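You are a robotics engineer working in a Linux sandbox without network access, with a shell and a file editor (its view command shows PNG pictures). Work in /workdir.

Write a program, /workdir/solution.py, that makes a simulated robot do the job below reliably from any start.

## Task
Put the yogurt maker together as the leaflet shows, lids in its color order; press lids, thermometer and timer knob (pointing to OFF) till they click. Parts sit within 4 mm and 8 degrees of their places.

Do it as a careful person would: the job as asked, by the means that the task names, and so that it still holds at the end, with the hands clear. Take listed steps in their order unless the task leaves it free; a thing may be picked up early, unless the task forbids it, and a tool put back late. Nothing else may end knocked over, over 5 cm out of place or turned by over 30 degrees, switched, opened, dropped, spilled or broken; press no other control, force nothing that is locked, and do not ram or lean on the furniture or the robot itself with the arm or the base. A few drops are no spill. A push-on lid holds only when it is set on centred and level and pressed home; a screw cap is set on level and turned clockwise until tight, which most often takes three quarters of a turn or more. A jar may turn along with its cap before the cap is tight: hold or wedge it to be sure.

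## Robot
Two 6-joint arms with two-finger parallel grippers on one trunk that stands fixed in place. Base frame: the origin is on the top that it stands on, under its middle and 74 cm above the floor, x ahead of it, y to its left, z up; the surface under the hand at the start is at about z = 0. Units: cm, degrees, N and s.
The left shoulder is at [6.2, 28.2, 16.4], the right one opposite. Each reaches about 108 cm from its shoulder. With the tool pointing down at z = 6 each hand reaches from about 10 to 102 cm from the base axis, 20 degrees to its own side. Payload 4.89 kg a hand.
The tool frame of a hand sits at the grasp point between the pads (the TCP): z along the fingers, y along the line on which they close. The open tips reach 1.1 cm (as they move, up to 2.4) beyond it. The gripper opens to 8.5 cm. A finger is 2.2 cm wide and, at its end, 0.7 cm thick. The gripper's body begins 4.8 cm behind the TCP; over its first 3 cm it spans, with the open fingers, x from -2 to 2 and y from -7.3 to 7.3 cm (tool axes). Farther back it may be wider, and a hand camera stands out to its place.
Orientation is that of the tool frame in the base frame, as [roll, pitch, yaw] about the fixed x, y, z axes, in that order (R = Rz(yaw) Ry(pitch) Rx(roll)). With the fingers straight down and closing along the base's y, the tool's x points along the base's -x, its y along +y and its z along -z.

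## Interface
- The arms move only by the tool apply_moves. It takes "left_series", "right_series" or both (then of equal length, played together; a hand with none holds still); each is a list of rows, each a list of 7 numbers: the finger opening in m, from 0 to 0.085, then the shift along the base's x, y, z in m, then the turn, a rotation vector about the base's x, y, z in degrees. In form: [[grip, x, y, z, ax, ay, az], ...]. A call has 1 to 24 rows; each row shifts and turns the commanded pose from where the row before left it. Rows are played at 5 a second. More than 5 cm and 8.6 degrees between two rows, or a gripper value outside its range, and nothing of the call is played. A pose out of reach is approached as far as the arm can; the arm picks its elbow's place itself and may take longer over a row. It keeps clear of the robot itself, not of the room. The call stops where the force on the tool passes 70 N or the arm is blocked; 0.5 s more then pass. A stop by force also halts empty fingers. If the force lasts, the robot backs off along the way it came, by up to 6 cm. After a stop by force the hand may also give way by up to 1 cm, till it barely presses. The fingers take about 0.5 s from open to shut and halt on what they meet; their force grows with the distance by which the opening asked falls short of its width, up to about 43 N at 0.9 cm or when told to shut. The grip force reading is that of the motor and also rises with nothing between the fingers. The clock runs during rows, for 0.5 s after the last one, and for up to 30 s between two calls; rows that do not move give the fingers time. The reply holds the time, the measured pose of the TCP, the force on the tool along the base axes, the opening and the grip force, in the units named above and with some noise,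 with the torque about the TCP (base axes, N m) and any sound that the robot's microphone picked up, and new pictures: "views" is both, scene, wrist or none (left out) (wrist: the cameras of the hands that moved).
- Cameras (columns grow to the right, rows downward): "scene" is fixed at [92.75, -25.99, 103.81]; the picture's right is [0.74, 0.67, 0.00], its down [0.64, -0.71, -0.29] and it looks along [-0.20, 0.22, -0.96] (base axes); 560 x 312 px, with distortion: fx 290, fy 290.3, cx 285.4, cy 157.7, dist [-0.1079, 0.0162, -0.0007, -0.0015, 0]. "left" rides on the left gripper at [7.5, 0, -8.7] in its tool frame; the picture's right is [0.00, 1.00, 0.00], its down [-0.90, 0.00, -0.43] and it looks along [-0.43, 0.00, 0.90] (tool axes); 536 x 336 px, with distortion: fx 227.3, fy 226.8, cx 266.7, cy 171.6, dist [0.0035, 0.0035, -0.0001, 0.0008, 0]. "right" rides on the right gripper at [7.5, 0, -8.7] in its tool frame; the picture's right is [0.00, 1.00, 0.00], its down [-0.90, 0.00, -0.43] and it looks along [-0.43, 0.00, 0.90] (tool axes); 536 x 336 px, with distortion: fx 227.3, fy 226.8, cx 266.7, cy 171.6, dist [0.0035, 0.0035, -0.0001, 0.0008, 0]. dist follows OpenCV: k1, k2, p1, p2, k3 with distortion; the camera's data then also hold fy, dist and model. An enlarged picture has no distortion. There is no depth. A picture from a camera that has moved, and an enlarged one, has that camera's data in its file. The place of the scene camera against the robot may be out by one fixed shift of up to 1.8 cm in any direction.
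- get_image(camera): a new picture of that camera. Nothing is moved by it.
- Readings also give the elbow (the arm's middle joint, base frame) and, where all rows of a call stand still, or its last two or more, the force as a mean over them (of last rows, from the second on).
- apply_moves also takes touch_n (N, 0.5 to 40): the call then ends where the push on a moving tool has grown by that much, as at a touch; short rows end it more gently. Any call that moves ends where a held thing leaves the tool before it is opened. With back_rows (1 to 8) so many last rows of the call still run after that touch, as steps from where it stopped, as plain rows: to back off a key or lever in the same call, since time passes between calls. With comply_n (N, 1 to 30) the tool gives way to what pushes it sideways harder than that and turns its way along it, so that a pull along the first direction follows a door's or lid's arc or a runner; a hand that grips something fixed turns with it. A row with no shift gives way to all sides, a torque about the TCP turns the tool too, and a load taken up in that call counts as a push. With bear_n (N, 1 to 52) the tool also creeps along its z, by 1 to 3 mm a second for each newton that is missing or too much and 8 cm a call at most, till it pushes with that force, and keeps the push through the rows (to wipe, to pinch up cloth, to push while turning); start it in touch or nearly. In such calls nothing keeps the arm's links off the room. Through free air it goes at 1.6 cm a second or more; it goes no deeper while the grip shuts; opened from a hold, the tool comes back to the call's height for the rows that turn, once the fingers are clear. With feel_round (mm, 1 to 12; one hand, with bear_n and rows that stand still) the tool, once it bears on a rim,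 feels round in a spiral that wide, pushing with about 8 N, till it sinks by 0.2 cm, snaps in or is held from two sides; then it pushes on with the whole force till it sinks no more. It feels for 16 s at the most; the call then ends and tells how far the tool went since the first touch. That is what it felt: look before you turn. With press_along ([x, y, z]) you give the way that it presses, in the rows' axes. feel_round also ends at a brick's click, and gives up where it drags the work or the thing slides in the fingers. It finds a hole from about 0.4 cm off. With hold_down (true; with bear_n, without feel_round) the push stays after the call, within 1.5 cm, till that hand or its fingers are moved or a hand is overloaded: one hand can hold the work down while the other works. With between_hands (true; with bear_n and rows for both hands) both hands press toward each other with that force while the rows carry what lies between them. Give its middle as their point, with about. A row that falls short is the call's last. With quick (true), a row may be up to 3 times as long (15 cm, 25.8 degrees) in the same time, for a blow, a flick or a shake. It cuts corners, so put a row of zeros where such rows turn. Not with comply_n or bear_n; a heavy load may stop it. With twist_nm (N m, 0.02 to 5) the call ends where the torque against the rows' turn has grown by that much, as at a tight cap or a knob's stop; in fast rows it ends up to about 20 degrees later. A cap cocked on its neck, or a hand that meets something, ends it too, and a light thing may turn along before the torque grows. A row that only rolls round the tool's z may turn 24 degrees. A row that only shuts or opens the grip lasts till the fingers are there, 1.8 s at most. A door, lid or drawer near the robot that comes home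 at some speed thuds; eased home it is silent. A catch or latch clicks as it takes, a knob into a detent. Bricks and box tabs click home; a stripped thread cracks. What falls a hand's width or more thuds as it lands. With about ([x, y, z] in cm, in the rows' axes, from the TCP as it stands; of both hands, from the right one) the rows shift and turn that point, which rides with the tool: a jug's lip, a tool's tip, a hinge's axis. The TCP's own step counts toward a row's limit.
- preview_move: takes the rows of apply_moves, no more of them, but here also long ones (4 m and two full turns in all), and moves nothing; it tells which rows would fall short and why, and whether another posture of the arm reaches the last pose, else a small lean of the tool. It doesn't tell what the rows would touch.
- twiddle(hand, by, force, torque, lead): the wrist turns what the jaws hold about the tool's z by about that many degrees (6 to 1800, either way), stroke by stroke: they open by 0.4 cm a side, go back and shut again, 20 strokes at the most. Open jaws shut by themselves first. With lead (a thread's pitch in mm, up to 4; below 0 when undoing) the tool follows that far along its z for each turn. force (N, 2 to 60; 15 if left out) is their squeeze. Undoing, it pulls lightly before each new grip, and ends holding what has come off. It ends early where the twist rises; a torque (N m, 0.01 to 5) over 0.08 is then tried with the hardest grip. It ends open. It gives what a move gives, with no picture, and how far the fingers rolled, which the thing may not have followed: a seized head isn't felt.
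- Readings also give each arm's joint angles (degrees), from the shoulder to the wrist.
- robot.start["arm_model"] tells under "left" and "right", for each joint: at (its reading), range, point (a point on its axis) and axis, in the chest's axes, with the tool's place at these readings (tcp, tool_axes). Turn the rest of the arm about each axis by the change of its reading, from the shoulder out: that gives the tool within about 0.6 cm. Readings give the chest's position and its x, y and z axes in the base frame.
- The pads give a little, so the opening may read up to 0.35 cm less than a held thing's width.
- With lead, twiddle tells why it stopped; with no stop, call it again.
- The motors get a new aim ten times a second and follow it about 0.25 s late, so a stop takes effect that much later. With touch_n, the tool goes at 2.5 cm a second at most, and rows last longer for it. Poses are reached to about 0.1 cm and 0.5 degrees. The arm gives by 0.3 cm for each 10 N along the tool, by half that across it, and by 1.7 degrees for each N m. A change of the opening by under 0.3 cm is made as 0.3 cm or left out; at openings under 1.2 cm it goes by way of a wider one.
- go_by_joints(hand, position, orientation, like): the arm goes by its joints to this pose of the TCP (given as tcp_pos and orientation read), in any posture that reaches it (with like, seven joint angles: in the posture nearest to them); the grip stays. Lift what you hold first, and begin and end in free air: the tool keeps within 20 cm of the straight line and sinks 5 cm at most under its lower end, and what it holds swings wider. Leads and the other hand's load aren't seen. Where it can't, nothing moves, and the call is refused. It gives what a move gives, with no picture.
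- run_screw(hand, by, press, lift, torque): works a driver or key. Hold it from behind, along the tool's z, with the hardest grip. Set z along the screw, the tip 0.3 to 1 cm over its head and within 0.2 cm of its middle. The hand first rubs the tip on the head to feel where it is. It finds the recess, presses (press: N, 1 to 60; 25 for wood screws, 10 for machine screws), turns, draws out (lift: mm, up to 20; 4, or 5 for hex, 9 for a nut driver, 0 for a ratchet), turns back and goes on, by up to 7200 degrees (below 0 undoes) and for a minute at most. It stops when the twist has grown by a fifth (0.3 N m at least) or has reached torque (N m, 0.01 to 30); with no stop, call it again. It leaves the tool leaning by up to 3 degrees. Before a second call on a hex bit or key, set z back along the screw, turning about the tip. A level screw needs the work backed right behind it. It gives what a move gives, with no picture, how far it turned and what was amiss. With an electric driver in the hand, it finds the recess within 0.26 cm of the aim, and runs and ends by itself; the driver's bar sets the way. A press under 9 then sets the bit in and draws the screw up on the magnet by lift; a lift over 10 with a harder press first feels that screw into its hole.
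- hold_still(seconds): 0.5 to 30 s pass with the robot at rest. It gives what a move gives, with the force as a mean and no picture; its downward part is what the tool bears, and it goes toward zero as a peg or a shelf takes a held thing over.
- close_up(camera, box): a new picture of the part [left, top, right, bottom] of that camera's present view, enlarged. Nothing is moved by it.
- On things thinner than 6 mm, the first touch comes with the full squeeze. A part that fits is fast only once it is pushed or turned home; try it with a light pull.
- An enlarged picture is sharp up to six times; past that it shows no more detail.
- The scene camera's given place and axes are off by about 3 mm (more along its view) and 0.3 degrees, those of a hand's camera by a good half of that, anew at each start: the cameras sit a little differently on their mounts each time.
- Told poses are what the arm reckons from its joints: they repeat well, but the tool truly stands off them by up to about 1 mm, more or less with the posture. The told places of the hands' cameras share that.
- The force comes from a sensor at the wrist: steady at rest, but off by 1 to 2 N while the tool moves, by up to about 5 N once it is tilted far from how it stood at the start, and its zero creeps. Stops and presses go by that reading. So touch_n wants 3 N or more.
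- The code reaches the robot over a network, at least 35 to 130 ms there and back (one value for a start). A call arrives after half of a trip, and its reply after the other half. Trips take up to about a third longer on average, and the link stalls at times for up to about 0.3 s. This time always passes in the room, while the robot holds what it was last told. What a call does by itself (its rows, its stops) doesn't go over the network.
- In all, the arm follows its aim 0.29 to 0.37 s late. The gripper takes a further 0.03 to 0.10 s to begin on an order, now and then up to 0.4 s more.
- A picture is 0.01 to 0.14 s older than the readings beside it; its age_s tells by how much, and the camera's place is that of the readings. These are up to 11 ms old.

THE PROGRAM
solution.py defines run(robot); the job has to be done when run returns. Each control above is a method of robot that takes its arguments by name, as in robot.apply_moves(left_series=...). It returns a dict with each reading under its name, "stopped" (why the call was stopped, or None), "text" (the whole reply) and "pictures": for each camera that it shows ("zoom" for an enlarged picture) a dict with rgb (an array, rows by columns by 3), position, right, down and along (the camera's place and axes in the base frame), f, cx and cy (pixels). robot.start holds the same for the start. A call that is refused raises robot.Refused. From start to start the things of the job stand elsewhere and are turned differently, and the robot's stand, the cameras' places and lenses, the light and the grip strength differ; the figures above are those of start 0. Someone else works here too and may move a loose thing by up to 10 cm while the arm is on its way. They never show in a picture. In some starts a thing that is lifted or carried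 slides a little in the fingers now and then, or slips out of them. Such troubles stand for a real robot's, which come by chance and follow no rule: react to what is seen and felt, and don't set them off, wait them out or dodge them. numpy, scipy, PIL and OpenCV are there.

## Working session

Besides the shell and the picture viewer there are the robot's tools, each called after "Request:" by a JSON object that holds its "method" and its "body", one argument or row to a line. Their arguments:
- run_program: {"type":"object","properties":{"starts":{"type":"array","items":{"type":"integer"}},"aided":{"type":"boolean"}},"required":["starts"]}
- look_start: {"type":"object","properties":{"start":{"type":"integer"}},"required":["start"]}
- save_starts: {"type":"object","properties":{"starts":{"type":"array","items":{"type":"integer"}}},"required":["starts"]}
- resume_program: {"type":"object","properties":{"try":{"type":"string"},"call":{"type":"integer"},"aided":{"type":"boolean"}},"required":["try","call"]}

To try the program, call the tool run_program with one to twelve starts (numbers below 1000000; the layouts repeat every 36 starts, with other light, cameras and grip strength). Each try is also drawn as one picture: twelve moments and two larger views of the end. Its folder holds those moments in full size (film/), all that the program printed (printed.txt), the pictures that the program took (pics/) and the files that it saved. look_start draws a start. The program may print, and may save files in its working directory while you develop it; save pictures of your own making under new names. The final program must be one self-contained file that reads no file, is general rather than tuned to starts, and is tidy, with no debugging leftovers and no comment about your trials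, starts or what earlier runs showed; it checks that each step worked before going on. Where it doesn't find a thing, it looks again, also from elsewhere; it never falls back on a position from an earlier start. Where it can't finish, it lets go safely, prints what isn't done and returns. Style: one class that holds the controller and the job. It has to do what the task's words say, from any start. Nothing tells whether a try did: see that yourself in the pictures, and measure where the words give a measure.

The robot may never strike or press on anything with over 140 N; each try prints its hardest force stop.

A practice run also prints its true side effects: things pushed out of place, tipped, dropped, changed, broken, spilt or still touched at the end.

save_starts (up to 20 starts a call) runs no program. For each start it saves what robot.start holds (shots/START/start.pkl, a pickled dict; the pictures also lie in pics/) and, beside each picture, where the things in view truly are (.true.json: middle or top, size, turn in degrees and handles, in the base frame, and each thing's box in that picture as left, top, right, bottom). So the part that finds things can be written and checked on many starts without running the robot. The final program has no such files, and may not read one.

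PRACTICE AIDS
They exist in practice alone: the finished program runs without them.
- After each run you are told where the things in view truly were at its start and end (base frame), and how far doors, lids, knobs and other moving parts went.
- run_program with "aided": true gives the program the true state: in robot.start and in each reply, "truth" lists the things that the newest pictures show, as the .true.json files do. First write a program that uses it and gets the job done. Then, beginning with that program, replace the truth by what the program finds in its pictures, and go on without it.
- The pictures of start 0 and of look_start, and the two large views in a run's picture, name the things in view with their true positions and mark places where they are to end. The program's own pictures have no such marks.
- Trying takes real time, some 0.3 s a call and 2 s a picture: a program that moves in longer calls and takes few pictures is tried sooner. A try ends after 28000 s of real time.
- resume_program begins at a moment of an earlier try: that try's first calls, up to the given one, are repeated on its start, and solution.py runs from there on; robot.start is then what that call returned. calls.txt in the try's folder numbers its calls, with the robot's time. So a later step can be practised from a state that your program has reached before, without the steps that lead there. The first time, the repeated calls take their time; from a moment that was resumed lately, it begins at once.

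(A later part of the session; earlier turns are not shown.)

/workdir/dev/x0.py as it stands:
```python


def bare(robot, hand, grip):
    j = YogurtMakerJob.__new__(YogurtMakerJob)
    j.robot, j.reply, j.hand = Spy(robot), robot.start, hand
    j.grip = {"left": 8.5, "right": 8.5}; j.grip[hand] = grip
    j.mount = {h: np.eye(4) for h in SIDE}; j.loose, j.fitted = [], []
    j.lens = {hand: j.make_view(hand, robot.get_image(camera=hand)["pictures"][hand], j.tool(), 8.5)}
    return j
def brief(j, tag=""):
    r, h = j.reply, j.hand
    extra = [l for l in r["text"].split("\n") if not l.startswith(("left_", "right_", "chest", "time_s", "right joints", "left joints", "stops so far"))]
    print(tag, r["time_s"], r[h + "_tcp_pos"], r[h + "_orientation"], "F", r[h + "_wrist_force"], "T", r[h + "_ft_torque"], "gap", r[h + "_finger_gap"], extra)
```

```bash
cd /workdir && cat src/30_shapes.py src/40_sight.py
```

```text
    # ---------------------------------------------------------------- shapes

    @staticmethod
    def ring(radius, z, centre=(0, 0), count=40):
        """Points, tangents and outward directions of a level circle."""
        a = (np.arange(count) + 0.5) * 2 * np.pi / count
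        out = np.stack([np.cos(a), np.sin(a), 0 * a], 1)
        return np.array([*centre, z]) + radius * out, np.cross(UP, out), out

    @staticmethod
    def line(start, end, out, spacing):
        start, end = np.array(start, float), np.array(end, float)
        length = np.linalg.norm(end - start)
        count = max(1, int(round(length / spacing)))
        points = start + np.outer((np.arange(count) + 0.5) / count, end - start)
        return points, np.tile((end - start) / length, (count, 1)), np.tile(out, (count, 1))

    def oblong(self, x0, x1, y0, y1, z, spacing, corner=0.2):
        sides = [self.line((x0 + corner, y, z), (x1 - corner, y, z), (0.0, s, 0.0), spacing)
                 for y, s in ((y0, -1), (y1, 1))]
        sides += [self.line((x, y0 + corner, z), (x, y1 - corner, z), (s, 0.0, 0.0), spacing)
                  for x, s in ((x0, -1), (x1, 1))]
        return tuple(np.concatenate(a) for a in zip(*sides))

    @staticmethod
    def wall_shown(curve, eye):
        return np.einsum("ij,ij->i", curve[2], eye - curve[0]) > 0

    @staticmethod
    def only(curve, keep):
        return tuple(a[keep] for a in curve)

    def skirt(self, curve, eye, depth):
        """The outline of a wall that hangs from a curve: its foot where it faces the eye."""
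        return curve[0] - np.outer(self.wall_shown(curve, eye) * depth, UP), curve[1], curve[2]

    def flanks(self, radius, z0, z1, eye, centre=(0, 0), spacing=0.25):
        """The two straight outlines of an upright cylinder."""
        d = eye[:2] - centre
        swing = np.arccos(min(1.0, radius / max(np.linalg.norm(d), 1e-6)))
        sides = []
        for a in np.arctan2(d[1], d[0]) + np.array([-swing, swing]):
            out = np.array([np.cos(a), np.sin(a), 0.0])
            foot = np.array([*centre, 0.0]) + radius * out
            sides.append(self.line(foot + z0 * UP, foot + z1 * UP, out, spacing))
        both = tuple(np.concatenate(a) for a in zip(*sides))
        return self.only(both, np.full(len(both[0]), np.linalg.norm(d) > 0.2 * abs(eye[2] - z1)))

    def drum(self, radius, z0, z1, eye, centre=(0, 0), count=40, fillet=0.0, face=False):
        """The outline of an upright cylinder with rounded edges; with face, all its nearer end too."""
        near, far, sign = (z1, z0, 1) if eye[2] > (z0 + z1) / 2 else (z0, z1, -1)
        end = self.ring(radius - fillet, near - sign * fillet, centre, count)
        points, tangents, outs = self.skirt(end, eye, near - far - 2 * sign * fillet)
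        normals = np.cross(tangents, eye - points) * sign
        points = points + fillet * normals / np.linalg.norm(normals, axis=1, keepdims=True)
        curves = [(points, tangents, outs), self.flanks(radius, z0 + fillet, z1 - fillet, eye, centre)]
        if face:
            edge = self.ring(radius - 0.3 * fillet, near - 0.3 * sign * fillet, centre, count)
            curves.append(self.only(edge, self.wall_shown(edge, eye)))
        return tuple(np.concatenate(a) for a in zip(*curves))

    def outline(self, kind, eye, fine=True):
        """The edges of a part as seen from an eye in its frame: points, tangents, outsides, tints."""
        if kind == "base":
            inner = self.oblong(-11.6, 11.6, -8.1, 8.1, RIM_Z, 0.8, 0.8)
            curves = [(self.skirt(self.oblong(-11.99, 11.99, -8.49, 8.49, RIM_Z, 0.8, 0.4), eye, 0.7), "green"),
                      (self.skirt((inner[0], inner[1], -inner[2]), eye, 0.55), "green")]
            hidden = -8.5 - max(0.0, eye[1] + 8.5) * (RIM_Z - PANEL_Z) / (eye[2] - RIM_Z) - 0.2
            for (x0, y0, x1, y1), out, tint in PANEL_EDGES:
                edge = self.line((x0, y0, PANEL_Z - 0.02), (x1, y1, PANEL_Z - 0.02), (*out, 0.0), 0.45)
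                curves.append((self.only(edge, edge[0][:, 1] < hidden), tint))
        elif kind == "shaft":
            curves = [(self.ring(PIN_R, SHAFT_H, count=24), "any")]
        elif kind == "rack":
            rims = [self.ring(HOLE_R, PLATE_H, hole, 28) for hole in HOLES]
            rims = [(p, t, -o) for p, t, o in rims] + [self.oblong(-10.6, 10.6, -7.1, 7.1, PLATE_H, 0.7)]
            curves = [(self.skirt(c, eye, PLATE_T), "any") for c in rims]
        elif kind == "knob":
            curves = [(self.drum(KNOB_R, 0, KNOB_H, eye, fillet=0.25), "dark"),
                      (self.oblong(0.075, 1.31, -0.156, 0.156, KNOB_H - 0.01, 0.06, 0.08), "light")]
        elif kind == "jar":
            points, tangents, outs = self.ring(MOUTH_R, JAR_H, count=50)
            sideways = np.cross(tangents, eye - points)
            sideways /= np.linalg.norm(sideways, axis=1, keepdims=True)
            curves = [((points + side * BEAD_R * sideways, tangents, side * sideways), "any") for side in (1, -1)]
            walls = self.drum(JAR_R, 0, 5.2, eye, count=60, fillet=0.38), self.drum(BODY_R, FOOT_0, 5.2, eye, fillet=FOOT_F)
            curves += [(self.only(wall, (wall[0][:, 2] < top) & fine), "any") for wall, top in zip(walls, (4.5, 2.0))]
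        elif kind in LABELS:
            face = self.ring(LID_R - 0.074, LID_H + 0.03, count=60)
            curves = [(self.drum(LID_R, 0, LID_H, eye, count=60, fillet=0.05), kind),
                      (self.only(face, self.wall_shown(face, eye)), "light")]
        elif kind == "cover":
            curves = [(self.drum(HANDLE_R, COVER_H - 0.15, HANDLE_H, eye, fillet=0.2), "green"),
                      (self.drum(GROMMET_R, COVER_H, GROMMET_H, eye, (GROMMET_X, 0)), "dark")]
        elif kind == "holder":
            curves = [(self.flanks(HOLDER_R, 0.6, HOLDER_H - 0.3, eye), "dark"),
                      (self.ring(BORE_R, HOLDER_H, count=16), "dark"),
                      (self.ring(HOLDER_R, HOLDER_H, count=20), "any")]
        elif kind == "grommet":
            curves = [(self.drum(GROMMET_R, COVER_H - GROMMET_H, 0, eye), "dark")]
        elif kind == "dial":
            tick = self.oblong(1.065, 1.38, -0.045, 0.045, 0.0, 0.08, 0.02)
            curves = [(tuple(a @ turn("z", angle).T for a in tick), "dark") for angle in np.arange(-45, 226, 22.5)]
            curves.append((self.ring(0.16, 0.074, count=16), "dark"))
        else:
            stem = self.flanks(STEM_R, -HEAD_H - STEM_L + 0.3, -HEAD_H - 0.1, eye, spacing=0.2)
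            if eye[2] > -HEAD_H:
                behind = (-HEAD_H - stem[0][:, 2]) / (eye[2] - stem[0][:, 2]) * np.linalg.norm(eye[:2])
                stem = self.only(stem, behind > HEAD_R + 0.2)
            curves = [(self.drum(HEAD_R, -HEAD_H, 0, eye, fillet=0.1, face=True), "any"), (stem, "any")]
        points, tangents, outs = (np.concatenate([c[k] for c, _ in curves]) for k in range(3))
        return points, tangents, outs, np.concatenate([np.full(len(c[0]), t, object) for c, t in curves])

    def patches(self, kind):
        """Places on a part that show (+1) or lack (-1) a colour, in groups of equal weight."""
        def disc(radius, z, centre=(0, 0)):
            return np.concatenate([self.ring(radius * k, z, centre, n)[0] for k, n in ((0.35, 3), (0.75, 8))])

        def round_(radius, z, centre=(0, 0)):
            return self.ring(radius, z, centre, 12)[0]

        if kind == "base":
            groups = [(self.oblong(-11.8, 11.8, -8.3, 8.3, RIM_Z, 2.5)[0], "green", 1),
                      (self.oblong(-10.6, 10.6, -7.1, 7.1, RIM_Z, 4)[0], "green", -1),
                      (self.line((3, -11.6, PANEL_Z), (11, -11.6, PANEL_Z), UP, 1.5)[0], "green", 1)]
            return groups + [(self.line((a, -11.65, PANEL_Z), (b, -11.65, PANEL_Z), UP, 0.9)[0], colour, 1)
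                             for colour, (a, b) in LABELS.items()]
        if kind == "rack":
            plate = [(x, y, PLATE_H) for x in (-10, -3.6, 3.6, 10) for y in (-6.4, -3.9, 3.9, 6.4)]
            plate += [(x, 0, PLATE_H) for x in (-9.5, -7.2, 0, 7.2, 9.5)]
            holes = np.concatenate([self.ring(1.7, PLATE_H, hole, 4)[0] for hole in HOLES])
            return [(np.array(plate), "hole", -1), (holes, "hole", 1)]
        if kind == "knob":
            return [(disc(KNOB_R, KNOB_H), "dark", 1), (round_(KNOB_R + 1.0, KNOB_H), "dark", -1),
                    (self.line((0.3, 0, KNOB_H), (1.3, 0, KNOB_H), UP, 0.25)[0], "line", 1)]
        if kind == "jar":
            return [(self.ring(MOUTH_R, JAR_H, count=28)[0], "line", 1),
                    (self.ring(MOUTH_R, JAR_H, count=20)[0], "line", 1), (round_(1.4, JAR_H), "line", -1)]
        if kind in LABELS:
            return [(disc(LID_R, LID_H), kind, 1), (round_(LID_R - 0.35, LID_H), kind, 1),
                    (round_(LID_R + 0.9, LID_H), kind, -1)]
        if kind == "cover":
            return [(disc(HANDLE_R, HANDLE_H), "green", 1), (round_(HANDLE_R + 1.6, HANDLE_H), "green", -1),
                    (self.ring(0.62, GROMMET_H, (GROMMET_X, 0), 8)[0], "dark", 1),
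                    (round_(GROMMET_R + 0.8, GROMMET_H, (GROMMET_X, 0)), "dark", -1)]
        if kind == "holder":
            return [(self.ring(0.08, HOLDER_H, count=3)[0], "spot", 1), (round_(0.56, HOLDER_H), "spot", -1)]
        return []

    # ---------------------------------------------------------------- seeing

    def make_view(self, hand, picture, tool, gap):
        """A picture with its camera, the tool's pose and a mask of what the fingers leave free."""
        axes = np.stack([picture["right"], picture["down"], picture["along"]], 1)
        view = SimpleNamespace(
            hand=hand, rgb=np.asarray(picture["rgb"], np.float32), tool=tool, gap=gap,
            told=frame(picture["position"], Rotation.from_matrix(axes).as_matrix()),
            focal=np.array([picture["f"], picture.get("fy", picture["f"])]),
            centre=np.array([picture["cx"], picture["cy"]]), dist=picture.get("dist"))
        view.pose = view.told @ self.mount[hand]
        view.free = np.zeros(view.rgb.shape[:2], np.uint8)
        view.free[2:-2, 2:-2] = 1
        tip, half = tip_reach(gap), gap / 2
        for side in (-1, 1):
            for x, y0, y1, z0, z1 in ((1.2, half - 0.1, half + 0.85, tip - 4, tip + 0.1),
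                                      (1.0, half, half + 1.35, tip - 4, tip - 0.8),
                                      (1.8, half - 0.1, half + 3.4, -5.2, tip - 3.9), (1.8, 0, 8, -7, -5)):
                self.hide(view, carry(tool, [(a, side * b, c) for a in (-x, x) for b in (y0, y1) for c in (z0, z1)]))
        return view

    def hide(self, view, points):
        """Marks the picture as not to be trusted within the hull of some points."""
        pixels = np.clip(self.project(view, points), -4000, 4000).astype(np.int32)
        cv2.fillConvexPoly(view.free, cv2.convexHull(pixels), 0)

    @staticmethod
    def project(view, points, pose=None):
        pose = view.pose if pose is None else pose
        local = (points - pose[:3, 3]) @ pose[:3, :3]
        flat = local[..., :2] / np.maximum(local[..., 2:], 0.5)
        if view.dist is not None:
            k1, k2, p1, p2 = view.dist[:4]
            x, y = np.clip(flat[..., 0], -3, 3), np.clip(flat[..., 1], -3, 3)
            r2 = x * x + y * y
            gain = 1 + k1 * r2 + k2 * r2 * r2
            flat = np.stack([x * gain + 2 * p1 * x * y + p2 * (r2 + 2 * x * x),
                             y * gain + 2 * p2 * x * y + p1 * (r2 + 2 * y * y)], -1)
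        return flat * view.focal + view.centre

    @staticmethod
    def sample(image, pixels):
        pixels = np.asarray(pixels, np.float32)
        flat = pixels.reshape(len(pixels), -1, 2)
        values = cv2.remap(image, flat[..., 0], flat[..., 1], cv2.INTER_LINEAR)
        return values.reshape(pixels.shape[:-1] + image.shape[2:])

    def plan_view(self, view, place, xs, ys):
        """The picture laid out on the x-y plane of a pose, and where it can be trusted."""
        points = carry(place, np.stack([*np.meshgrid(xs, ys), np.zeros((len(ys), len(xs)))], -1))
        pixels = self.project(view, points)
        ratio = view.focal[0] * (xs[1] - xs[0]) / abs((view.pose[:3, 3] - place[:3, 3]) @ place[:3, 2])
        rgb = cv2.GaussianBlur(view.rgb, (0, 0), 0.4 * ratio) if ratio > 1.5 else view.rgb
        return self.sample(rgb, pixels), self.sample(view.free, pixels).astype(np.float32)

    @staticmethod
    def cue(name, rgb, cell):
        """How much each cell of a plan view shows a colour or a kind of mark, from 0 to 1."""
        log = np.log(cv2.GaussianBlur(rgb, (0, 0), 0.6) + 8)
        a, b, level = log[..., 0] - log[..., 1], log[..., 2] - log[..., 1], log.mean(2)
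        if name == "green":
            return ramp(-a - b, 0.06, 0.13) * ramp(b - a, -0.3, -0.18)
        if name == "red":
            return ramp(a + b, 0.06, 0.18) * ramp(a, 0.1, 0.2)
        if name == "blue":
            return ramp(b - a, 0.13, 0.24)
        if name == "yellow":
            return ramp(a - b, 0.15, 0.28) * ramp(-0.5 * b - a, -0.02, 0.04)
        if name in ("cos", "sin"):
            gx, gy = cv2.Sobel(log, -1, 1, 0) / 8, cv2.Sobel(log, -1, 0, 1) / 8
            power = (gx * gx + gy * gy).mean(2) + 0.018 ** 2
            field = (gx * gx - gy * gy if name == "cos" else 2 * gx * gy).mean(2) / power
            return cv2.GaussianBlur(field, (0, 0), 0.7)
        width, operation, low, high = {"line": (0.8, cv2.MORPH_TOPHAT, 0.04, 0.16),
                                       "spot": (1.0, cv2.MORPH_BLACKHAT, 0.15, 0.5),
                                       "hole": (6.5, cv2.MORPH_BLACKHAT, 0.1, 0.3),
                                       "dark": (4.6, cv2.MORPH_BLACKHAT, 0.25, 0.55)}[name]
        size = 2 * int(round(width / cell / 2)) + 1
        kernel = cv2.getStructuringElement(cv2.MORPH_ELLIPSE if size < 15 else cv2.MORPH_RECT, (size, size))
        return ramp(cv2.morphologyEx(level, operation, kernel), low, high)

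    def search(self, views, kind, stances, centre, reach, count=1, spacing=2.0):
        """The best matches of a part about a centre, as (score, pose); stances give height and rotation."""
        cell, rim = (0.25, 20) if kind in ("base", "rack") else (0.125, 9 if kind == "cover" else 6)
        inner, pad = int(reach / cell), int(rim / cell)
        size, steps = 2 * inner + 1, np.arange(-inner - pad, inner + pad + 1) * cell
        plans, layers = {}, {}

        def layer(k, level, name):
            if (k, level) not in plans:
                plans[k, level] = self.plan_view(views[k], frame((*centre[:2], level * 0.2)), steps, steps)
            if (k, level, name) not in layers:
                rgb, free = plans[k, level]
                values = self.cue(name, rgb, cell)
                if name in ("cos", "sin"):
                    layers[k, level, name] = values * cv2.erode(free, np.ones((5, 5)))
                else:
                    layers[k, level, name] = (2 * values - 1) * free
            return layers[k, level, name]

        def add(total, k, point, name, weight):
            column, row = np.round(point[:2] / cell).astype(int) + pad
            window = layer(k, int(round(point[2] / 0.2)), name)[row:row + size, column:column + size]
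            total += np.float32(weight) * window

        groups = self.patches(kind)
        best, which = np.full((size, size), -9, np.float32), np.zeros((size, size), int)
        for index, stance in enumerate(stances):
            total = np.zeros((size, size), np.float32)
            for k, view in enumerate(views):
                for points, name, sign in groups:
                    for point in carry(stance, points):
                        add(total, k, point, name, sign / len(points))
                eye = view.pose[:3, 3] - (*centre[:2], 0)
                points, tangents = self.outline(kind, carry(inverse(stance), eye), fine=False)[:2]
                pick = np.linspace(0, len(points) - 1, 40 if cell < 0.2 else 70).astype(int)
                for point, tangent in zip(carry(stance, points[pick]), tangents[pick] @ stance[:3, :3].T):
                    flat = tangent[:2] - tangent[2] * (eye - point)[:2] / (eye - point)[2]
                    angle = 2 * np.arctan2(flat[1], flat[0])
                    add(total, k, point, "cos", -np.cos(angle) / len(pick))
                    add(total, k, point, "sin", -np.sin(angle) / len(pick))
            which[total > best] = index
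            best = np.maximum(best, total)
        best /= len(views) * (len(groups) + 1)
        found = []
        for _ in range(count):
            row, column = np.unravel_index(np.argmax(best), best.shape)
            shift = (centre[0] + (column - inner) * cell, centre[1] + (row - inner) * cell, 0)
            found.append((float(best[row, column]), frame(shift) @ stances[which[row, column]]))
            cv2.circle(best, (int(column), int(row)), int(spacing / cell), -9, -1)
        return found

    def trace(self, view, kind, pose, reach):
        """Looks for the part's edges in a picture, within a reach (cm) of where a pose puts them."""
        points, tangents, outs, tints = self.outline(kind, carry(inverse(pose), view.pose[:3, 3]))
        pixels = self.project(view, carry(pose, points))
        along = self.project(view, carry(pose, points + 0.01 * tangents)) - pixels
        outward = self.project(view, carry(pose, points + 0.01 * outs)) - pixels
        along /= np.linalg.norm(along, axis=1, keepdims=True) + 1e-9
        across = along[:, ::-1] * (1, -1)
        across *= np.where(np.sum(across * outward, 1, keepdims=True) < 0, -1, 1)
        scale = view.focal[0] / np.linalg.norm(carry(pose, points.mean(0)) - view.pose[:3, 3])
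        span = max(reach * scale, 1.5)
        offsets = np.arange(-int(2 * span + 6), int(2 * span + 6) + 1) * 0.5
        grid = (pixels[:, None, None] + offsets[None, :, None, None] * across[:, None, None]
                + np.array([-1.2, 0, 1.2])[None, None, :, None] * along[:, None, None])
        profiles = self.sample(view.rgb, grid).mean(2)
        free = cv2.erode(self.sample(view.free, grid[:, :, 1]), np.ones((1, 5))) > 0
        if kind in LABELS:
            profiles[tints == kind] *= 130 / (profiles[tints == kind].mean(2, keepdims=True) + 15)
        slope = -2 * gaussian_filter1d(profiles, 1.8, 1, order=1)
        response = np.where((tints == "any")[:, None], np.sqrt(np.mean(slope ** 2, 2)),
                            np.einsum("nsc,nc->ns", slope, np.array([TINT[t] for t in tints], np.float32)))
        response = np.maximum(response, 0)
        peak = np.zeros_like(free)
        peak[:, 1:-1] = (response[:, 1:-1] > response[:, :-2]) & (response[:, 1:-1] >= response[:, 2:])
        peak &= free & (np.abs(offsets) <= span)
        merit = np.sqrt(response) * peak * np.exp(-0.7 * (offsets / span) ** 2)
        rows, k = np.arange(len(points)), np.clip(np.argmax(merit, 1), 1, len(offsets) - 2)
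        before, top, after = (response[rows, k + d] for d in (-1, 0, 1))
        offset = offsets[k] + 0.25 * (after - before) / np.maximum(2 * top - before - after, 1e-6)
        seen = free[:, np.abs(offsets) <= 1].all(1)
        trust = ramp(top, 1.0, 3.5) * (merit[rows, k] > 0) * seen
        offset = np.where(trust > 0, offset, 0)
        return SimpleNamespace(points=points, pixels=pixels, across=across, offset=offset, trust=trust, seen=seen,
                               scale=scale, support=peak * ramp(response, 0.7, 12.0) ** 0.5)

    def vote(self, view, kind, pose, freedom, axes):
        """The pose, within some freedom of a given one, whose edges find the most support in a picture."""
        points = self.outline(kind, carry(inverse(pose), view.pose[:3, 3]))[0]
        size = np.linalg.norm(points - points.mean(0), axis=1).max()
        loose = np.array(freedom) > 0
        trials = np.random.default_rng(0).uniform(-1, 1, (min(20000, 300 * 3 ** loose.sum()), 6)).astype(np.float32)
        for share in (1.0, 0.3):
            limit, pivot = share * np.array(freedom), carry(pose, points.mean(0))
            reach = np.linalg.norm(limit[:3]) + size * np.radians(limit[3:].max())
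            t = self.trace(view, kind, pose, reach)
            moved = [self.project(view, carry(nudged(pose, 0.1 * step, axes, pivot), t.points)) for step in np.diag(limit)]
            slopes = np.sum((np.array(moved) - t.pixels) * t.across, 2).astype(np.float32) / 0.1
            blur = max(1.5, 1.2 * np.mean(np.linalg.norm(slopes, axis=0)) / len(trials) ** (1 / loose.sum()) * 2)
            support = np.minimum(gaussian_filter1d(t.support, blur, 1) * blur * 2.5, 1)
            width = support.shape[1]
            columns = np.clip(np.rint(2 * trials @ slopes).astype(int) + width // 2, 0, width - 1)
            score = support[np.arange(len(support)), columns].mean(1) - 0.01 * share * (trials ** 2 @ loose)
            pose = nudged(pose, limit * trials[np.argmax(score)], axes, pivot)
        return pose

    def refine(self, views, kind, start, freedom, axes=np.eye(3), mount=False):
        """Fits a part's pose to its edges in some pictures, and on request the camera's mount too.

        freedom limits the shift along and the turn about each of the axes. The result holds the
        pose, the share of the outline that is in view and the share of that which was found.
        """
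        spread = np.array([*freedom, *[0.17 * mount] * 6], float)
        loose = spread > 0
        if not mount:
            start = self.vote(views[0], kind, start, freedom, axes)
        pivot = carry(start, self.outline(kind, carry(inverse(start), views[0].pose[:3, 3]))[0].mean(0))

        def unpack(x):
            full = np.zeros(12)
            full[loose] = x * spread[loose]
            return nudged(start, full[:6], axes, pivot), nudged(np.eye(4), full[6:], np.eye(3), np.zeros(3))

        def misfit(x):
            pose, camera = unpack(x)
            errors = []
            for view, t in zip(views, traces):
                pixels = self.project(view, carry(pose, t.points), view.told @ camera if mount else None)
                error = (np.sum((pixels - t.pixels) * t.across, 1) - t.offset) / (0.25 * reach * t.scale + 0.15)
                errors.append(t.trust * np.sign(error) * np.sqrt(np.log1p(error * error)))
            return np.concatenate(errors + [0.5 * x])

        x = np.zeros(loose.sum())
        for reach in (0.8, 0.8, 0.5, 0.5, 0.3, 0.15, 0.1, 0) if mount else (0.09, 0.09, 0):
            pose, camera = unpack(x)
            if mount:
                for view in views:
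                    view.pose = view.told @ camera
            traces = [self.trace(view, kind, pose, reach or 0.1) for view in views]
            if reach:
                x = least_squares(misfit, x, method="lm", xtol=1e-4, ftol=1e-5, max_nfev=300).x
        seen = np.concatenate([t.seen for t in traces])
        hits = np.concatenate([t.trust * (np.abs(t.offset) < max(1.0, 0.05 * t.scale)) for t in traces])
        return SimpleNamespace(pose=pose, mount=camera, seen=seen.mean(), match=hits.sum() / max(seen.sum(), 1))
```

```bash
cd /workdir && cat src/45_find.py
```

```text
    def look(self, at=None, span=0.0):
        """A picture of the working hand's camera, if wanted enlarged to a span (cm) about a point."""
        hand, lens, zoom = self.hand, self.lens[self.hand], 1.0
        if at is not None:
            camera = self.tool() @ inverse(lens.tool) @ lens.told
            size = np.array(lens.free.shape[::-1], float)
            zoom = min(size[1] * np.linalg.norm(at - camera[:3, 3]) / (span * lens.focal[1]), 4.0)
        if zoom > 1.15:
            half = size / (2 * zoom)
            middle = np.clip(self.project(lens, np.asarray(at), camera), half, size - half)
            box = np.round([*(middle - half), *(middle + half)]).astype(int).tolist()
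            picture = self.robot.close_up(camera=hand, box=box)["pictures"]["zoom"]
        else:
            picture = self.robot.get_image(camera=hand)["pictures"][hand]
        return self.make_view(hand, picture, self.tool(), self.gap())

    def close_look(self, kind, pose):
        down, span = {"thermometer": (1.5, 9), "jar": (2, 10), "knob": (0, 5)}.get(kind, (0, 7.5))
        return self.look(carry(pose, (0, 0, GRASP[kind][3] - down)), 30 if kind in LARGE else span)

    # ---------------------------------------------------------------- finding

    @staticmethod
    def stances(kind, z=TRAY_Z):
        """The ways in which a part may rest on a surface."""
        if kind == "thermometer":
            rests = ((90, HEAD_R), (68, 2.05), (145, 0.5), (180, 0.0))
            return [frame((0, 0, z + HOLDER_H + HEAD_H - 0.1))] + [
                frame((0, 0, z + height), turn("z", yaw) @ turn("y", lean))
                for lean, height in rests for yaw in np.arange(0, 360, {145: 15, 180: 360}.get(lean, 7.5))]
        span, step = {"base": (360, 3), "rack": (180, 3), "cover": (360, 2.5), "knob": (360, 12)}.get(kind, (1, 1))
        return [frame((0, 0, z), yaw=yaw) for yaw in np.arange(0, span, step)]

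    def by_needle(self, view, pose):
        """A thermometer's pose, turned about its stem as the red needle in a picture tells."""
        rings = np.stack([self.ring(radius, 0.05, count=120)[0] for radius in (0.45, 0.6, 0.75)])
        rgb = self.sample(view.rgb, self.project(view, carry(pose, rings))) + 8
        redness = gaussian_filter1d(np.log(rgb[..., 0] / rgb[..., 1]).mean(0), 1.5, mode="wrap")
        return pose @ frame(yaw=3 * (np.argmax(redness) + 0.5) - NEEDLE_AT)

    def examine(self, view, kind, guess, reach=0.5, rise=0.0):
        """Fits a resting part near a guess, up to a reach (cm) off it and a rise above or below it."""
        freedom = (reach, reach, rise, 0, 0, SPIN.get(kind, 0))
        if kind == "thermometer" and tilt(guess) > 15:
            return self.refine([view], kind, guess, (reach, reach, 0.3, 0, 8, 8), turn("z", heading(guess[:3, 2])))
        if kind == "thermometer":
            guess = self.refine([view], kind, guess, (reach, reach, 0, 0, 0, 0)).pose
            kind, guess = "dial", self.by_needle(view, guess)
        return self.refine([view], kind, guess, freedom)

    def measure(self, view, kind, guess, reach=0.5):
        """The pose of a part that rests near a guess."""
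        fit = self.examine(view, kind, guess, reach)
        return self.need(fit.pose if fit.match > 0.5 and fit.seen > 0.1 else None, f"the {kind} is not where it was")

    def find_base(self):
        """Finds the base, and on its known shape how each hand's camera sits on its mount."""
        for shift in (0, 8, -8):
            views = []
            for self.hand in ("left", "right"):
                self.travel(frame((52 + shift, (30 - abs(shift)) * SIDE[self.hand], 36), downward(0)))
                views.append(self.look())
            score, self.base.pose = self.search(views, "base", self.stances("base", 0.0), (57, 0), 24)[0]
            if score > 0.3 and all(self.calibrate(far) for far in views):
                return
        raise RuntimeError("the base is not in sight")

    def calibrate(self, far):
        self.use(far.hand)
        near = []
        for yaw in (0, 110, -110):
            self.travel(frame((*self.base.pose[:2, 3], 21), downward(yaw)))
            near.append(self.look())
        start = self.search(near, "base", self.stances("base", 0.0), self.base.pose[:2, 3], 11)[0][1]
        fit = self.refine(near + [far], "base", start, (1, 1, 0, 0, 0, 3), mount=True)
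        self.base.pose, self.mount[far.hand] = fit.pose, fit.mount
        return fit.match > 0.7

    def check_base(self, yaw=0.0):
        """Measures the base anew from above; what is fitted to it has moved along."""
        self.travel(frame((*self.base.pose[:2, 3], 18), downward(yaw)))
        view, pose = self.look(), self.base.pose
        if self.examine(view, "base", pose).match < 0.6:
            pose = self.search([view], "base", self.stances("base", 0.0), pose[:2, 3], 12)[0][1]
        change = self.measure(view, "base", pose) @ inverse(self.base.pose)
        for thing in (self.base, *self.fitted):
            thing.pose = change @ thing.pose

    def survey(self):
        """Lists the parts that lie loose on the working hand's side of the base."""
        hand, side = self.hand, SIDE[self.hand]
        centre = self.base.pose[:2, 3] + (4, 30 * side)
        views = []
        for (ahead, out), yaw in (((-2, -4), 0), ((3, 0), 60)):
            self.travel(frame((centre[0] + ahead, centre[1] + out * side, 29), downward(yaw * side)))
            views.append(self.look())
        self.loose = [part for part in self.loose if part.hand != hand]
        for kind, count in STOCK[hand].items():
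            count -= sum(part.kind == kind for part in self.fitted)
            if not count:
                continue
            found = self.search(views, kind, self.stances(kind), centre, 22, 5 if kind == "thermometer" else count)
            if kind == "thermometer":
                fits = (self.examine(self.close_look(kind, pose), kind, pose) for _, pose in found)
                found = [max(((fit.match * (fit.seen > 0.3), fit.pose) for fit in fits), key=lambda hit: hit[0])]
            for score, pose in found:
                if score > (0.6 if kind == "knob" else 0.5):
                    self.loose.append(SimpleNamespace(kind=kind, pose=pose, hand=hand))
                    for view in views * (kind in LABELS or kind == "cover"):
                        self.hide(view, carry(pose, self.hull(kind)))

    def sight(self, part, yaw):
        """Measures a loose part from above it."""
        kind, large = part.kind, part.kind in LARGE
        top = carry(part.pose, (0, 0, GRASP[kind][3]))
        self.travel(self.above(frame(top + (14 if large else 9) * UP, downward(yaw))))
        view = self.look(top, 30 if large else 14)
        if kind != "thermometer":
            stances = self.stances(kind, part.pose[2, 3])
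        else:
            stances = self.stances(kind) + [frame(part.pose[2, 3] * UP, part.pose[:3, :3])]
        pose = self.search([view], kind, stances, part.pose[:2, 3], 2.5)[0][1]
        level, loose = (self.examine(view, kind, pose, 0.5 + rise / 2, rise) for rise in (0.0, 0.8))
        fit = loose if loose.match > level.match + 0.15 else level
        part.pose = self.need(fit.pose if fit.match > 0.55 else None, f"the {kind} is not where it was")

    # ---------------------------------------------------------------- room

    def bulk(self, kind):
        """Points on the upper edges of a part."""
        if kind == "base":
            curves = [self.oblong(-12, 12, -8.5, 8.5, RIM_Z, 0.5), self.oblong(-11.6, 11.6, -8.1, 8.1, RIM_Z, 0.5)]
        elif kind == "rack":
            curves = [self.oblong(-10.6, 10.6, -7.1, 7.1, PLATE_H, 0.5)]
            curves += [self.ring(0.7, POST_H, (x, 0), 8) for x in (-3.6, 3.6)]
        elif kind == "cover":
            curves = [self.oblong(-11.4, 11.4, -7.9, 7.9, COVER_H, 0.5), self.ring(HANDLE_R, HANDLE_H)]
        elif kind == "thermometer":
            curves = [self.ring(HEAD_R, 0), self.ring(HEAD_R, -HEAD_H), self.line(-UP, -5.2 * UP, UP, 0.4)]
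        else:
            curves = [self.ring(*{"knob": (KNOB_R, KNOB_H), "jar": (JAR_R, JAR_H),
                                  "holder": (HOLDER_R, HOLDER_H)}.get(kind, (LID_R, LID_H)))]
        return np.concatenate([curve[0] for curve in curves])

    def hull(self, kind):
        """Points that enclose a part."""
        top = self.bulk(kind)
        return np.concatenate([top, top * (1.03, 1.03, kind == "thermometer")])

    def obstacles(self, but=None):
        things = [self.base] + self.loose + self.fitted
        return np.concatenate([carry(thing.pose, self.bulk(thing.kind)) for thing in things if thing is not but])

    @staticmethod
    def clearance(tool, opening, points):
        """The least distance of the gripper from some points, on its way to a pose along its own axis."""
        x, y, z = carry(inverse(tool), points).T
        half, tip = opening / 2, tip_reach(opening - 1.3)
        boxes = ((-1.1, 1.1, half + 0.8, tip), (-1.1, 1.1, half + 1.3, tip - 1), (-2, 2, half + 3.2, tip - 4),
                 (-2, 2, 7.3, -4.8), (-4.2, 4.2, 4.2, -7.8), (3, 10.5, 3, -6.5))
        least = 9.0
        for x0, x1, side, front in boxes:
            outside = np.stack([np.maximum(x0 - x, x - x1), np.abs(y) - side, z - front])
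            least = min(least, np.min(np.linalg.norm(np.maximum(outside, 0), axis=0) + np.minimum(outside.max(0), 0)))
        return float(least)

    def merit(self, tool, opening, points):
        """How good a tool pose is: room counts most, then an easy wrist."""
        room = self.clearance(tool, opening, points)
        return min(room, 0.3) * 4 + min(room, 1.2) - abs(self.yaw(tool)) / 400 - self.strain(tool)
```

```bash
cd /workdir && cat src/50_job.py; cat dev/hook.py; cat build.sh x.sh
```

```text
    # ---------------------------------------------------------------- taking

    @staticmethod
    def grasp_pose(kind, pose, yaw):
        width, _, tips, _ = GRASP[kind]
        return frame(carry(pose, (0, 0, tips)) + tip_reach(width) * UP, downward(yaw))

    def plan(self, part, seat):
        """The hand's yaws for taking an upright part and for setting it on its seat."""
        kind, points = part.kind, self.obstacles(part)

        def taking(yaw):
            return self.merit(self.grasp_pose(kind, part.pose, yaw), GRASP[kind][1], points)

        def setting(yaw):
            return self.merit(self.grasp_pose(kind, seat, yaw), GRASP[kind][1] - 0.5, points)

        if kind in ROUND:
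            yaws = np.arange(-150.0, 151, 5)
            return max(yaws, key=taking), max(yaws, key=setting)
        own, wanted = heading(part.pose[:3, 0]), heading(seat[:3, 0])
        across = {"rack": (0, 180), "knob": (75, 105, 255, 285), "cover": (180,)}.get(kind, np.arange(0, 360, 10))
        pairs = [(wrap(own + a), wrap(wanted + a + flip)) for a in across for flip in (0, 180 * (kind == "rack"))]
        return max(pairs, key=lambda pair: taking(pair[0]) + setting(pair[1]))

    def take(self, part, tool, width, opening, depth):
        """Closes in on a part along the tool's axis from a depth away, grips it and lifts it a little."""
        kind, before = part.kind, part.pose
        self.grip[self.hand] = opening
        self.travel(backed(tool, depth))
        part.pose = self.measure(self.close_look(kind, before), kind, before)
        tool = frame(part.pose[:3, 3] - before[:3, 3]) @ tool
        self.settle(backed(tool, depth))
        self.need(self.feel(tool) < 0.25, f"the fingers met something at the {kind}")
        self.fingers(width - 1.0)
        self.need(abs(self.gap() - width) < min(0.4, 0.7 * width), f"the {kind} is not between the pads")
        fit = self.examine(self.close_look(kind, part.pose), kind, part.pose)
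        if fit.seen > 0.15:
            part.pose = self.need(fit.pose if fit.match > 0.5 else None, f"the {kind} is held askew")
        self.load = SimpleNamespace(
            part=part, held=inverse(self.tool()) @ part.pose, width=self.gap(), opening=opening, taken=self.tool(),
            shape="dial" if kind == "thermometer" and tilt(part.pose) < 15 else kind)
        self.go(lifted(self.tool(), 0.6), pace=0.5)

    def pick(self, part, seat):
        """Takes an upright part; gives the tool's rotation for setting it down."""
        width, opening, tips, top = GRASP[part.kind]
        yaw, final = self.plan(part, seat)
        self.take(part, self.grasp_pose(part.kind, part.pose, yaw), width, opening, top - tips + 1.0)
        return downward(final)

    def check_load(self):
        """Measures the held part in the fingers anew, as it may have slid."""
        load, tool = self.load, self.tool()
        kind, pose = load.part.kind, tool @ load.held
        view, spin = self.close_look(kind, pose), SPIN.get(kind, 0) * (load.shape != "thermometer")
        fit = self.refine([view], load.shape, pose, (0.3, 0.15, 0, 0, 0, spin), tool[:3, :3])
        if fit.match < 0.75 or apart(fit.pose, pose) > 0.1:
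            for lean, margin in ((0, 0.05), (8, 0.12)):
                slid = self.refine([view], load.shape, pose, (0.6, 0.15, 1.0, 0, lean, spin), tool[:3, :3])
                fit = slid if slid.match > fit.match + margin else fit
        if fit.seen > 0.15:
            self.need(fit.match > 0.5, f"the {kind} has slid in the fingers")
            load.held = inverse(tool) @ fit.pose

    # ---------------------------------------------------------------- setting down

    def aim(self, seat, rotation, any_turn=False):
        """The tool's pose, near a rotation, that puts the held part on a seat."""
        kind, held = self.load.part.kind, self.load.held
        wanted = seat[:3, :3].T @ rotation @ held[:3, :3]
        spin = heading((wanted[0, 0] + wanted[1, 1], wanted[1, 0] - wanted[0, 1]))
        if not any_turn and kind not in ROUND:
            spin = 180 * round(spin / 180) * (kind == "rack")
        return seat @ frame(yaw=spin) @ inverse(held)

    def let_go(self):
        load, self.load = self.load, None
        load.part.pose = self.tool() @ load.held
        self.fingers(load.opening - 0.5)

    def put_back(self):
        """Lowers the held part where it was taken till it bears, and lets it go."""
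        part, taken = self.load.part, self.load.taken
        origin = part.pose
        self.go(self.above(self.tool()), self.above(taken))
        self.feel(lifted(taken, -0.5))
        self.let_go()
        part.pose = origin

    def push(self, most):
        """Pushes down ever harder, till something snaps or a force (N) is reached, and eases off."""
        rest, count = self.reply[self.hand + "_wrist_force"][2], 0
        while count < 14 and not self.snapped and self.reply[self.hand + "_wrist_force"][2] - rest < most:
            count += 1
            if self.play([[0, 0, -0.1, 0, 0, 0]] * 2):
                break
        self.play([[0, 0, 0.05 * count, 0, 0, 0]] * 4)

    def press(self, part):
        """Presses on a part's top with the shut finger tips."""
        pad = frame(carry(part.pose, (0, 0, GRASP[part.kind][3])) + tip_reach(0) * UP, downward(self.yaw(self.tool())))
        self.go(lifted(self.tool(), max(0.0, pad[2, 3] + 1.2 - self.tool()[2, 3])))
        self.fingers(0)
        self.go(lifted(pad, 1.2))
        self.settle(lifted(pad, 1.2))
        self.need(self.feel(lifted(pad, -0.8), pace=0.2) > 0.1, f"the {part.kind} is not under the finger tips")
        self.push(50)

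    def find_seat(self, host, place):
        """Measures the part that the held one goes onto, past the held one; gives the seat."""
        kind = self.load.part.kind
        view = self.close_look("jar", host.pose) if host.kind == "jar" else self.look()
        self.hide(view, carry(view.tool @ self.load.held, self.hull(kind)))
        host.pose = self.measure(view, host.kind, host.pose)
        if kind not in SOCKET:
            return host.pose @ place
        socket, depth = SOCKET[kind]
        mouth = lifted(host.pose @ place, -depth)
        return lifted(self.measure(self.look(mouth[:3, 3], 7), socket, mouth, 0.3), depth)

    def sink(self, level):
        """Lowers the tool till it bears, a little past a level at most; tells how far it stands above that."""
        self.feel(lifted(self.tool(), level - 0.6 - self.tool()[2, 3]))
        return self.tool()[2, 3] - level

    def enter(self, host, place, rotation, short=0.0):
        """Carries the held part to its seat and lowers it till it bears, or is about so much short; gives the seat."""
        kind, leant = self.load.part.kind, rotation[2, 2] > -0.9
        entry, slack = ENTRY[kind], 0.25 if kind == "cover" else 0.5
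        for _ in range(3):
            seat = host.pose @ place
            lookout = lifted(self.aim(seat, rotation, leant), entry + 4)
            if kind not in LARGE and not leant:
                lookout[:2, 3] -= 3.5 * downward(self.yaw(lookout))[:2, 0]
            self.travel(self.above(lookout))
            self.check_load()
            if kind not in LARGE:
                seat = self.find_seat(host, place)
            brink = lifted(self.aim(seat, rotation, leant), entry + 0.7)
            self.go(self.above(brink))
            if self.feel(brink, 5.0, 0.45) > 0.3:
                continue
            self.check_load()
            goal = self.aim(seat, rotation, leant)
            self.settle(lifted(goal, entry + 0.7))
            left = self.sink(goal[2, 3] + short)
            if slack < left < entry + 0.4 and not leant:
                self.play([STILL] * 3, bear_n=8, feel_round=3)
                self.go(lifted(self.tool(), 0.4))
                left = self.sink(goal[2, 3])
            if left < slack:
                return seat
        raise RuntimeError(f"the {kind} does not go onto its seat")

    def lay_out(self, part, spot):
        """Takes a tipped thermometer by its head or its stem and lays it on a spot."""
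        points, along = self.obstacles(part), heading(part.pose[:3, 2])
        lean = max(0.0, tilt(part.pose) - 130)
        ways = [(frame(carry(part.pose, (0, 0, -down)) - (tip_reach(width) - 0.6) * turned[:, 2], turned), width)
                for down, width in ((0.6, 2 * HEAD_R), (0.2, 2 * HEAD_R), (2.8, 2 * STEM_R), (3.6, 2 * STEM_R))
                for turned in (leaning(along, lean), leaning(along + 180, -lean)) if tilt(part.pose) < 110 or down > 2]
        tool, width = max(ways, key=lambda way: self.merit(way[0], way[1] + 1.2, points) + way[1] / 20)
        self.take(part, tool, width, width + 1.2, 4.5)
        goal = self.aim(spot, downward(self.yaw(tool) + heading(spot[:3, 2]) - along), True)
        self.travel(lifted(goal, 2.0))
        self.check_load()
        goal = self.aim(spot, goal[:3, :3], True)
        self.go(lifted(goal, 2.0))
        self.sink(goal[2, 3])
        self.let_go()
        part.pose = spot
        self.go(backed(self.tool(), 4))
        self.sight(part, heading(spot[:3, 2]))

    def stand_up(self, part, cover, place):
        """Takes a lying thermometer with a leaning hand and stands it in the grommet."""
        spot = frame((*np.mean(self.emptied, 0)[:2], TRAY_Z + HEAD_R), turn("z", 90) @ turn("y", 90))
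        if apart(part.pose, spot) > 3 or abs(wrap(heading(part.pose[:3, 2]) - 90)) > 30 or tilt(part.pose) > 100:
            self.lay_out(part, spot)
        turned = leaning(heading(part.pose[:3, 2]), 45)
        middle = carry(part.pose, (0, 0, -HEAD_H / 2)) + 0.15 * UP
        self.take(part, frame(middle - (tip_reach(2 * HEAD_R) - 1.1) * turned[:, 2], turned), 2 * HEAD_R, 5.0, 4.0)
        points, seat = self.obstacles(part), lifted(cover.pose @ place, 1.0)
        rotation = max((leaning(yaw, -45) for yaw in np.arange(-150, 151, 30)),
                       key=lambda r: self.merit(self.aim(seat, r, True), 5.0, points) + r[1, 0])
        seat = self.enter(cover, place, rotation, short=1.4)
        self.let_go()
        part.pose = lifted(seat, 0.3)
        self.go(backed(self.tool(), 4))
        self.sight(part, self.yaw(self.tool()))

    # ---------------------------------------------------------------- the job

    @staticmethod
    def sits(part, seat, slack):
        """Whether a part is on a seat, up to a slack (cm) above it."""
        period = 1e-6 if part.kind in ROUND else 180 if part.kind == "rack" else 360
        spin = (heading(part.pose[:3, 0]) - heading(seat[:3, 0]) + period / 2) % period - period / 2
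        return (apart(part.pose, seat) < 0.35 and abs(part.pose[2, 3] - seat[2, 3]) < slack
                and tilt(part.pose) < 5 and abs(spin) < 6)

    def put(self, part, host, place):
        """Takes a loose part and sets it on its seat."""
        kind, seat = part.kind, host.pose @ place
        if kind in LABELS and part.pose[2, 3] < 1:
            self.emptied.append(part.pose[:3, 3])
        if tilt(part.pose) > 15:
            self.stand_up(part, host, place)
        rotation = self.pick(part, seat)
        self.snapped = False
        if kind == "thermometer" and apart(part.pose, seat) < 0.5:
            seat = frame((*part.pose[:2, 3], seat[2, 3]), seat[:3, :3])
            goal = self.aim(seat, rotation)
            self.go(lifted(goal, self.tool()[2, 3] - goal[2, 3]))
            self.settle(lifted(goal, self.tool()[2, 3] - goal[2, 3]))
            self.sink(goal[2, 3])
        else:
            self.go(lifted(self.tool(), 2), pace=1.0)
            seat = self.enter(host, place, rotation)
        if kind in SNAPS:
            self.push(12)
        self.let_go()
        part.pose = seat

    def choose(self, kind):
        """The loose part of a kind that lies nearest to the base."""
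        if not any(part.kind == kind for part in self.loose):
            self.survey()
        return self.need(min((part for part in self.loose if part.kind == kind), default=None,
                             key=lambda part: apart(part.pose, self.base.pose)), f"no {kind} is in sight")

    def fit(self, kind, host, place):
        """Fits a part of a kind to a place on its host, presses it home if it snaps, and looks at the result."""
        self.use("right" if kind in STOCK["right"] else "left")
        self.snapped = False
        for attempt in range(7):
            part = None
            try:
                part = self.choose(kind)
                self.grip[self.hand] = GRASP[kind][1]
                yaws = (0, 0) if tilt(part.pose) > 15 else self.plan(part, host.pose @ place)
                if kind in LARGE or attempt > 1:
                    self.check_base(yaws[1])
                self.loose = [other for other in self.loose if other is not part]
                self.sight(part, yaws[0])
                self.loose.append(part)
                if not self.sits(part, host.pose @ place, 0.5):
                    self.put(part, host, place)
                if kind in SNAPS and not self.snapped:
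                    self.press(part)
                self.go(lifted(self.tool(), 8))
                part.pose = self.measure(self.close_look(kind, part.pose), kind, part.pose)
                self.need(self.sits(part, host.pose @ place, 0.5), f"the {kind} is not on its seat")
                self.need(self.snapped or kind not in SNAPS, f"the {kind} did not click")
                self.loose = [other for other in self.loose if other is not part]
                self.fitted.append(part)
                return part
            except RuntimeError as trouble:
                print("Trying again:", trouble)
                self.withdraw()
                if not any(other is part for other in self.loose):
                    self.survey()
        raise RuntimeError("gave up on the " + kind)

    def withdraw(self):
        """Sets down what is held, opens the fingers and rises."""
        try:
            if self.load:
                self.put_back()
        except RuntimeError:
            if self.load:
                self.sink(tip_reach(0) + TRAY_Z + 1.0)
                self.let_go()
        self.fingers(max(self.grip[self.hand], self.gap() + 1.0))
        self.play(self.steps(self.tool(), backed(self.tool(), 4), 1.5))

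    def run(self):
        self.find_base()
        base = self.base
        self.fit("knob", base, frame((*SHAFT, PANEL_Z), yaw=180))
        rack = self.fit("rack", base, frame((0, 0, WELL_Z)))
        jars = [self.fit("jar", rack, frame((*hole, 0))) for hole in HOLES]
        jars.sort(key=lambda jar: jar.pose[:3, 3] @ base.pose[:3, 0])
        for jar, colour in zip(jars, ["red", "red", "yellow", "yellow", "blue", "blue"]):
            self.fit(colour, jar, frame((0, 0, JAR_H - LID_SINK)))
        cover = self.fit("cover", base, frame((0, 0, LEDGE_Z)))
        self.fit("thermometer", cover, frame((GROMMET_X, 0, GROMMET_H + HEAD_H)))
        self.park()


def run(robot):
    YogurtMakerJob(robot).run()


# ---- development hooks
import pickle, sys
np.set_printoptions(precision=2, suppress=True, linewidth=200)
NAMES = {"base": "maker base", "rack": "jar rack", "jar": "yogurt jar", "cover": "clear cover", "thermometer": "thermometer",
         "red": "red jar lid", "yellow": "yellow jar lid", "blue": "blue jar lid", "knob": "knob", "dial": "thermometer"}
LOG, VIEWS = [], {}
_print, _out = print, open("log.txt", "w")
def print(*a):
    _print(*a, file=_out, flush=True)
    if not str(a[0]).startswith(("  ", "TAKE", "DONE")): _print(*a)
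_Job = YogurtMakerJob
class YogurtMakerJob(_Job):
    def make_view(self, hand, picture, tool, gap):
        v = super().make_view(hand, picture, tool, gap); v.picture = picture; v.truth = getattr(self.robot, "truth_now", None); v.index = getattr(self.robot, "shots", 0); v.mount = self.mount[hand]
        return v
    def note(self, what, kind, views, fit):
        v = views[-1]; e = ""
        c = carry(fit.pose, {"base": (0, -2.15, 2.85), "rack": (0, 0, 2.3), "jar": (0, 0, 3.4), "cover": (0, 0, 3.85), "thermometer": (0, 0, -2.5), "dial": (0, 0, -2.5), "knob": (0, 0, .8)}.get(kind, (0, 0, .62)))
        T = [t for t in (v.truth or []) if NAMES.get(kind, "?") in t["name"]]
        t = min(T, key=lambda t: np.linalg.norm(c - t["centre"])) if T else None
        if t: e = f"err {c - t['centre']} yaw {wrap(heading(fit.pose[:3, 0]) - t['yaw']):.1f} truetilt {t['tilt']}"
        print(f"  #{v.index} c{self.robot.calls} {what} {kind} at {fit.pose[:3, 3]} yaw {heading(fit.pose[:3, 0]):.1f} tilt {tilt(fit.pose):.1f} m{fit.match:.2f} s{fit.seen:.2f} {e}")
        LOG.append(dict(what=what, kind=kind, pose=fit.pose, match=fit.match, true=t, index=v.index,
                        views=[dict(hand=v.hand, picture=v.picture, tool=v.tool, gap=v.gap, free=np.packbits(v.free), pose=v.pose, truth=v.truth) for v in views]))
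    def refine(self, views, kind, *a, **k):
        fit = super().refine(views, kind, *a, **k); f = sys._getframe(1); who = f.f_code.co_name
        while who in ("measure", "examine", "<listcomp>", "<genexpr>"): f = f.f_back; who = f.f_code.co_name
        self.note(who, kind, views, fit)
        if k.get("mount"): print("  mount", fit.mount[:3, 3], Rotation.from_matrix(fit.mount[:3, :3]).as_rotvec(degrees=True))
        return fit
    def search(self, views, kind, *a, **k):
        found = super().search(views, kind, *a, **k)
        for score, pose in found: self.note("search-" + sys._getframe(1).f_code.co_name, kind, views, SimpleNamespace(pose=pose, match=score, seen=0))
        return found
    def feel(self, *a, **k):
        left = super().feel(*a, **k); who = sys._getframe(1).f_code.co_name
        if who != "sink" and (left > 0.15 or who == "press"): print(f"  c{self.robot.calls} feel in {who} left {left:.2f} F {self.reply[self.hand + '_wrist_force']}")
        return left
    def sink(self, level):
        left = super().sink(level); print(f"  c{self.robot.calls} sink left {left:.2f} F {self.reply[self.hand + '_wrist_force']} T {self.reply[self.hand + '_ft_torque']}"); return left
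    def push(self, most):
        z = self.tool()[2, 3]; self.robot.peak = 0; super().push(most); print(f"  c{self.robot.calls} push {most} peak {self.robot.peak} dz {self.tool()[2, 3] - z:.2f} snapped {self.snapped}")
    def take(self, part, tool, *a):
        print(f"TAKE {part.kind} c{self.robot.calls} t={self.reply['time_s']} yaw {self.yaw(tool):.0f} lean {180 - tilt(tool):.0f} room {self.clearance(tool, a[1], self.obstacles(part)):.2f}")
        super().take(part, tool, *a); print("  gap", self.gap(), "held", self.load.held[:3, 3])
    def check_load(self):
        old = self.load.held; super().check_load(); new = self.load.held; d = np.linalg.norm(new[:3, 3] - old[:3, 3])
        print(f"SLID {self.load.part.kind} c{self.robot.calls}" if d > 0.15 else "  load", new[:3, 3] - old[:3, 3], Rotation.from_matrix(new[:3, :3] @ old[:3, :3].T).as_rotvec(degrees=True), "gap", self.gap())
    def fit(self, *a):
        part = super().fit(*a); print(f"DONE {part.kind} c{self.robot.calls} t={self.reply['time_s']} in base {carry(inverse(self.base.pose), part.pose[:3, 3])}")
        STATES[self.robot.calls] = pickle.dumps({k: v for k, v in self.__dict__.items() if k not in ("robot", "reply")})
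        return part
STATES = {}
class Spy:
    def __init__(self, robot): self.r = robot; self.start = robot.start; self.Refused = robot.Refused; self.shots = self.calls = self.peak = 0; self.truth_now = None; self.final = {}
    def __getattr__(self, name):
        f = getattr(self.r, name)
        def g(**k):
            self.calls += 1
            r = f(**k)
            if r.get("pictures"): self.shots += 1; self.truth_now = r.get("truth")
            self.peak = max([self.peak] + [r[h + "_wrist_force"][2] for h in SIDE if h + "_wrist_force" in r])
            heard = [l for l in r["text"].split("\n") if any(w in l.lower() for w in ("sound", "heard", "snap", "click", "thud", "crack"))]
            if heard: print("  HEARD" if heard == ["heard: snap"] else f"HEARD c{self.calls}", r.get("time_s"), heard)
            if k.get("feel_round"): print(f"SPIRAL c{self.calls}", [l for l in r["text"].split("\n") if not l.startswith(("left_", "right_", "chest", "time_s", "stops so far"))])
            if r.get("stopped") and "as much as was asked" not in r["stopped"]: print(f"STOP c{self.calls}", r.get("time_s"), r["stopped"])
            return r
        return g
def run(robot):
    try:
        YogurtMakerJob(Spy(robot)).run()
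    except Exception:
        import traceback; print("CRASH", traceback.format_exc()[-700:])
    finally:
        pickle.dump(LOG, open("log.pkl", "wb")); pickle.dump(STATES, open("states.pkl", "wb"))
#!/bin/bash
cd /workdir; cat src/*.py > solution.py; [ "$1" = final ] || cat dev/hook.py >> solution.py; python3 -c "import ast;ast.parse(open('solution.py').read())" && wc -l solution.py
#!/bin/bash
cd /workdir; cat src/*.py dev/hook.py dev/x0.py $1 > solution.py
```

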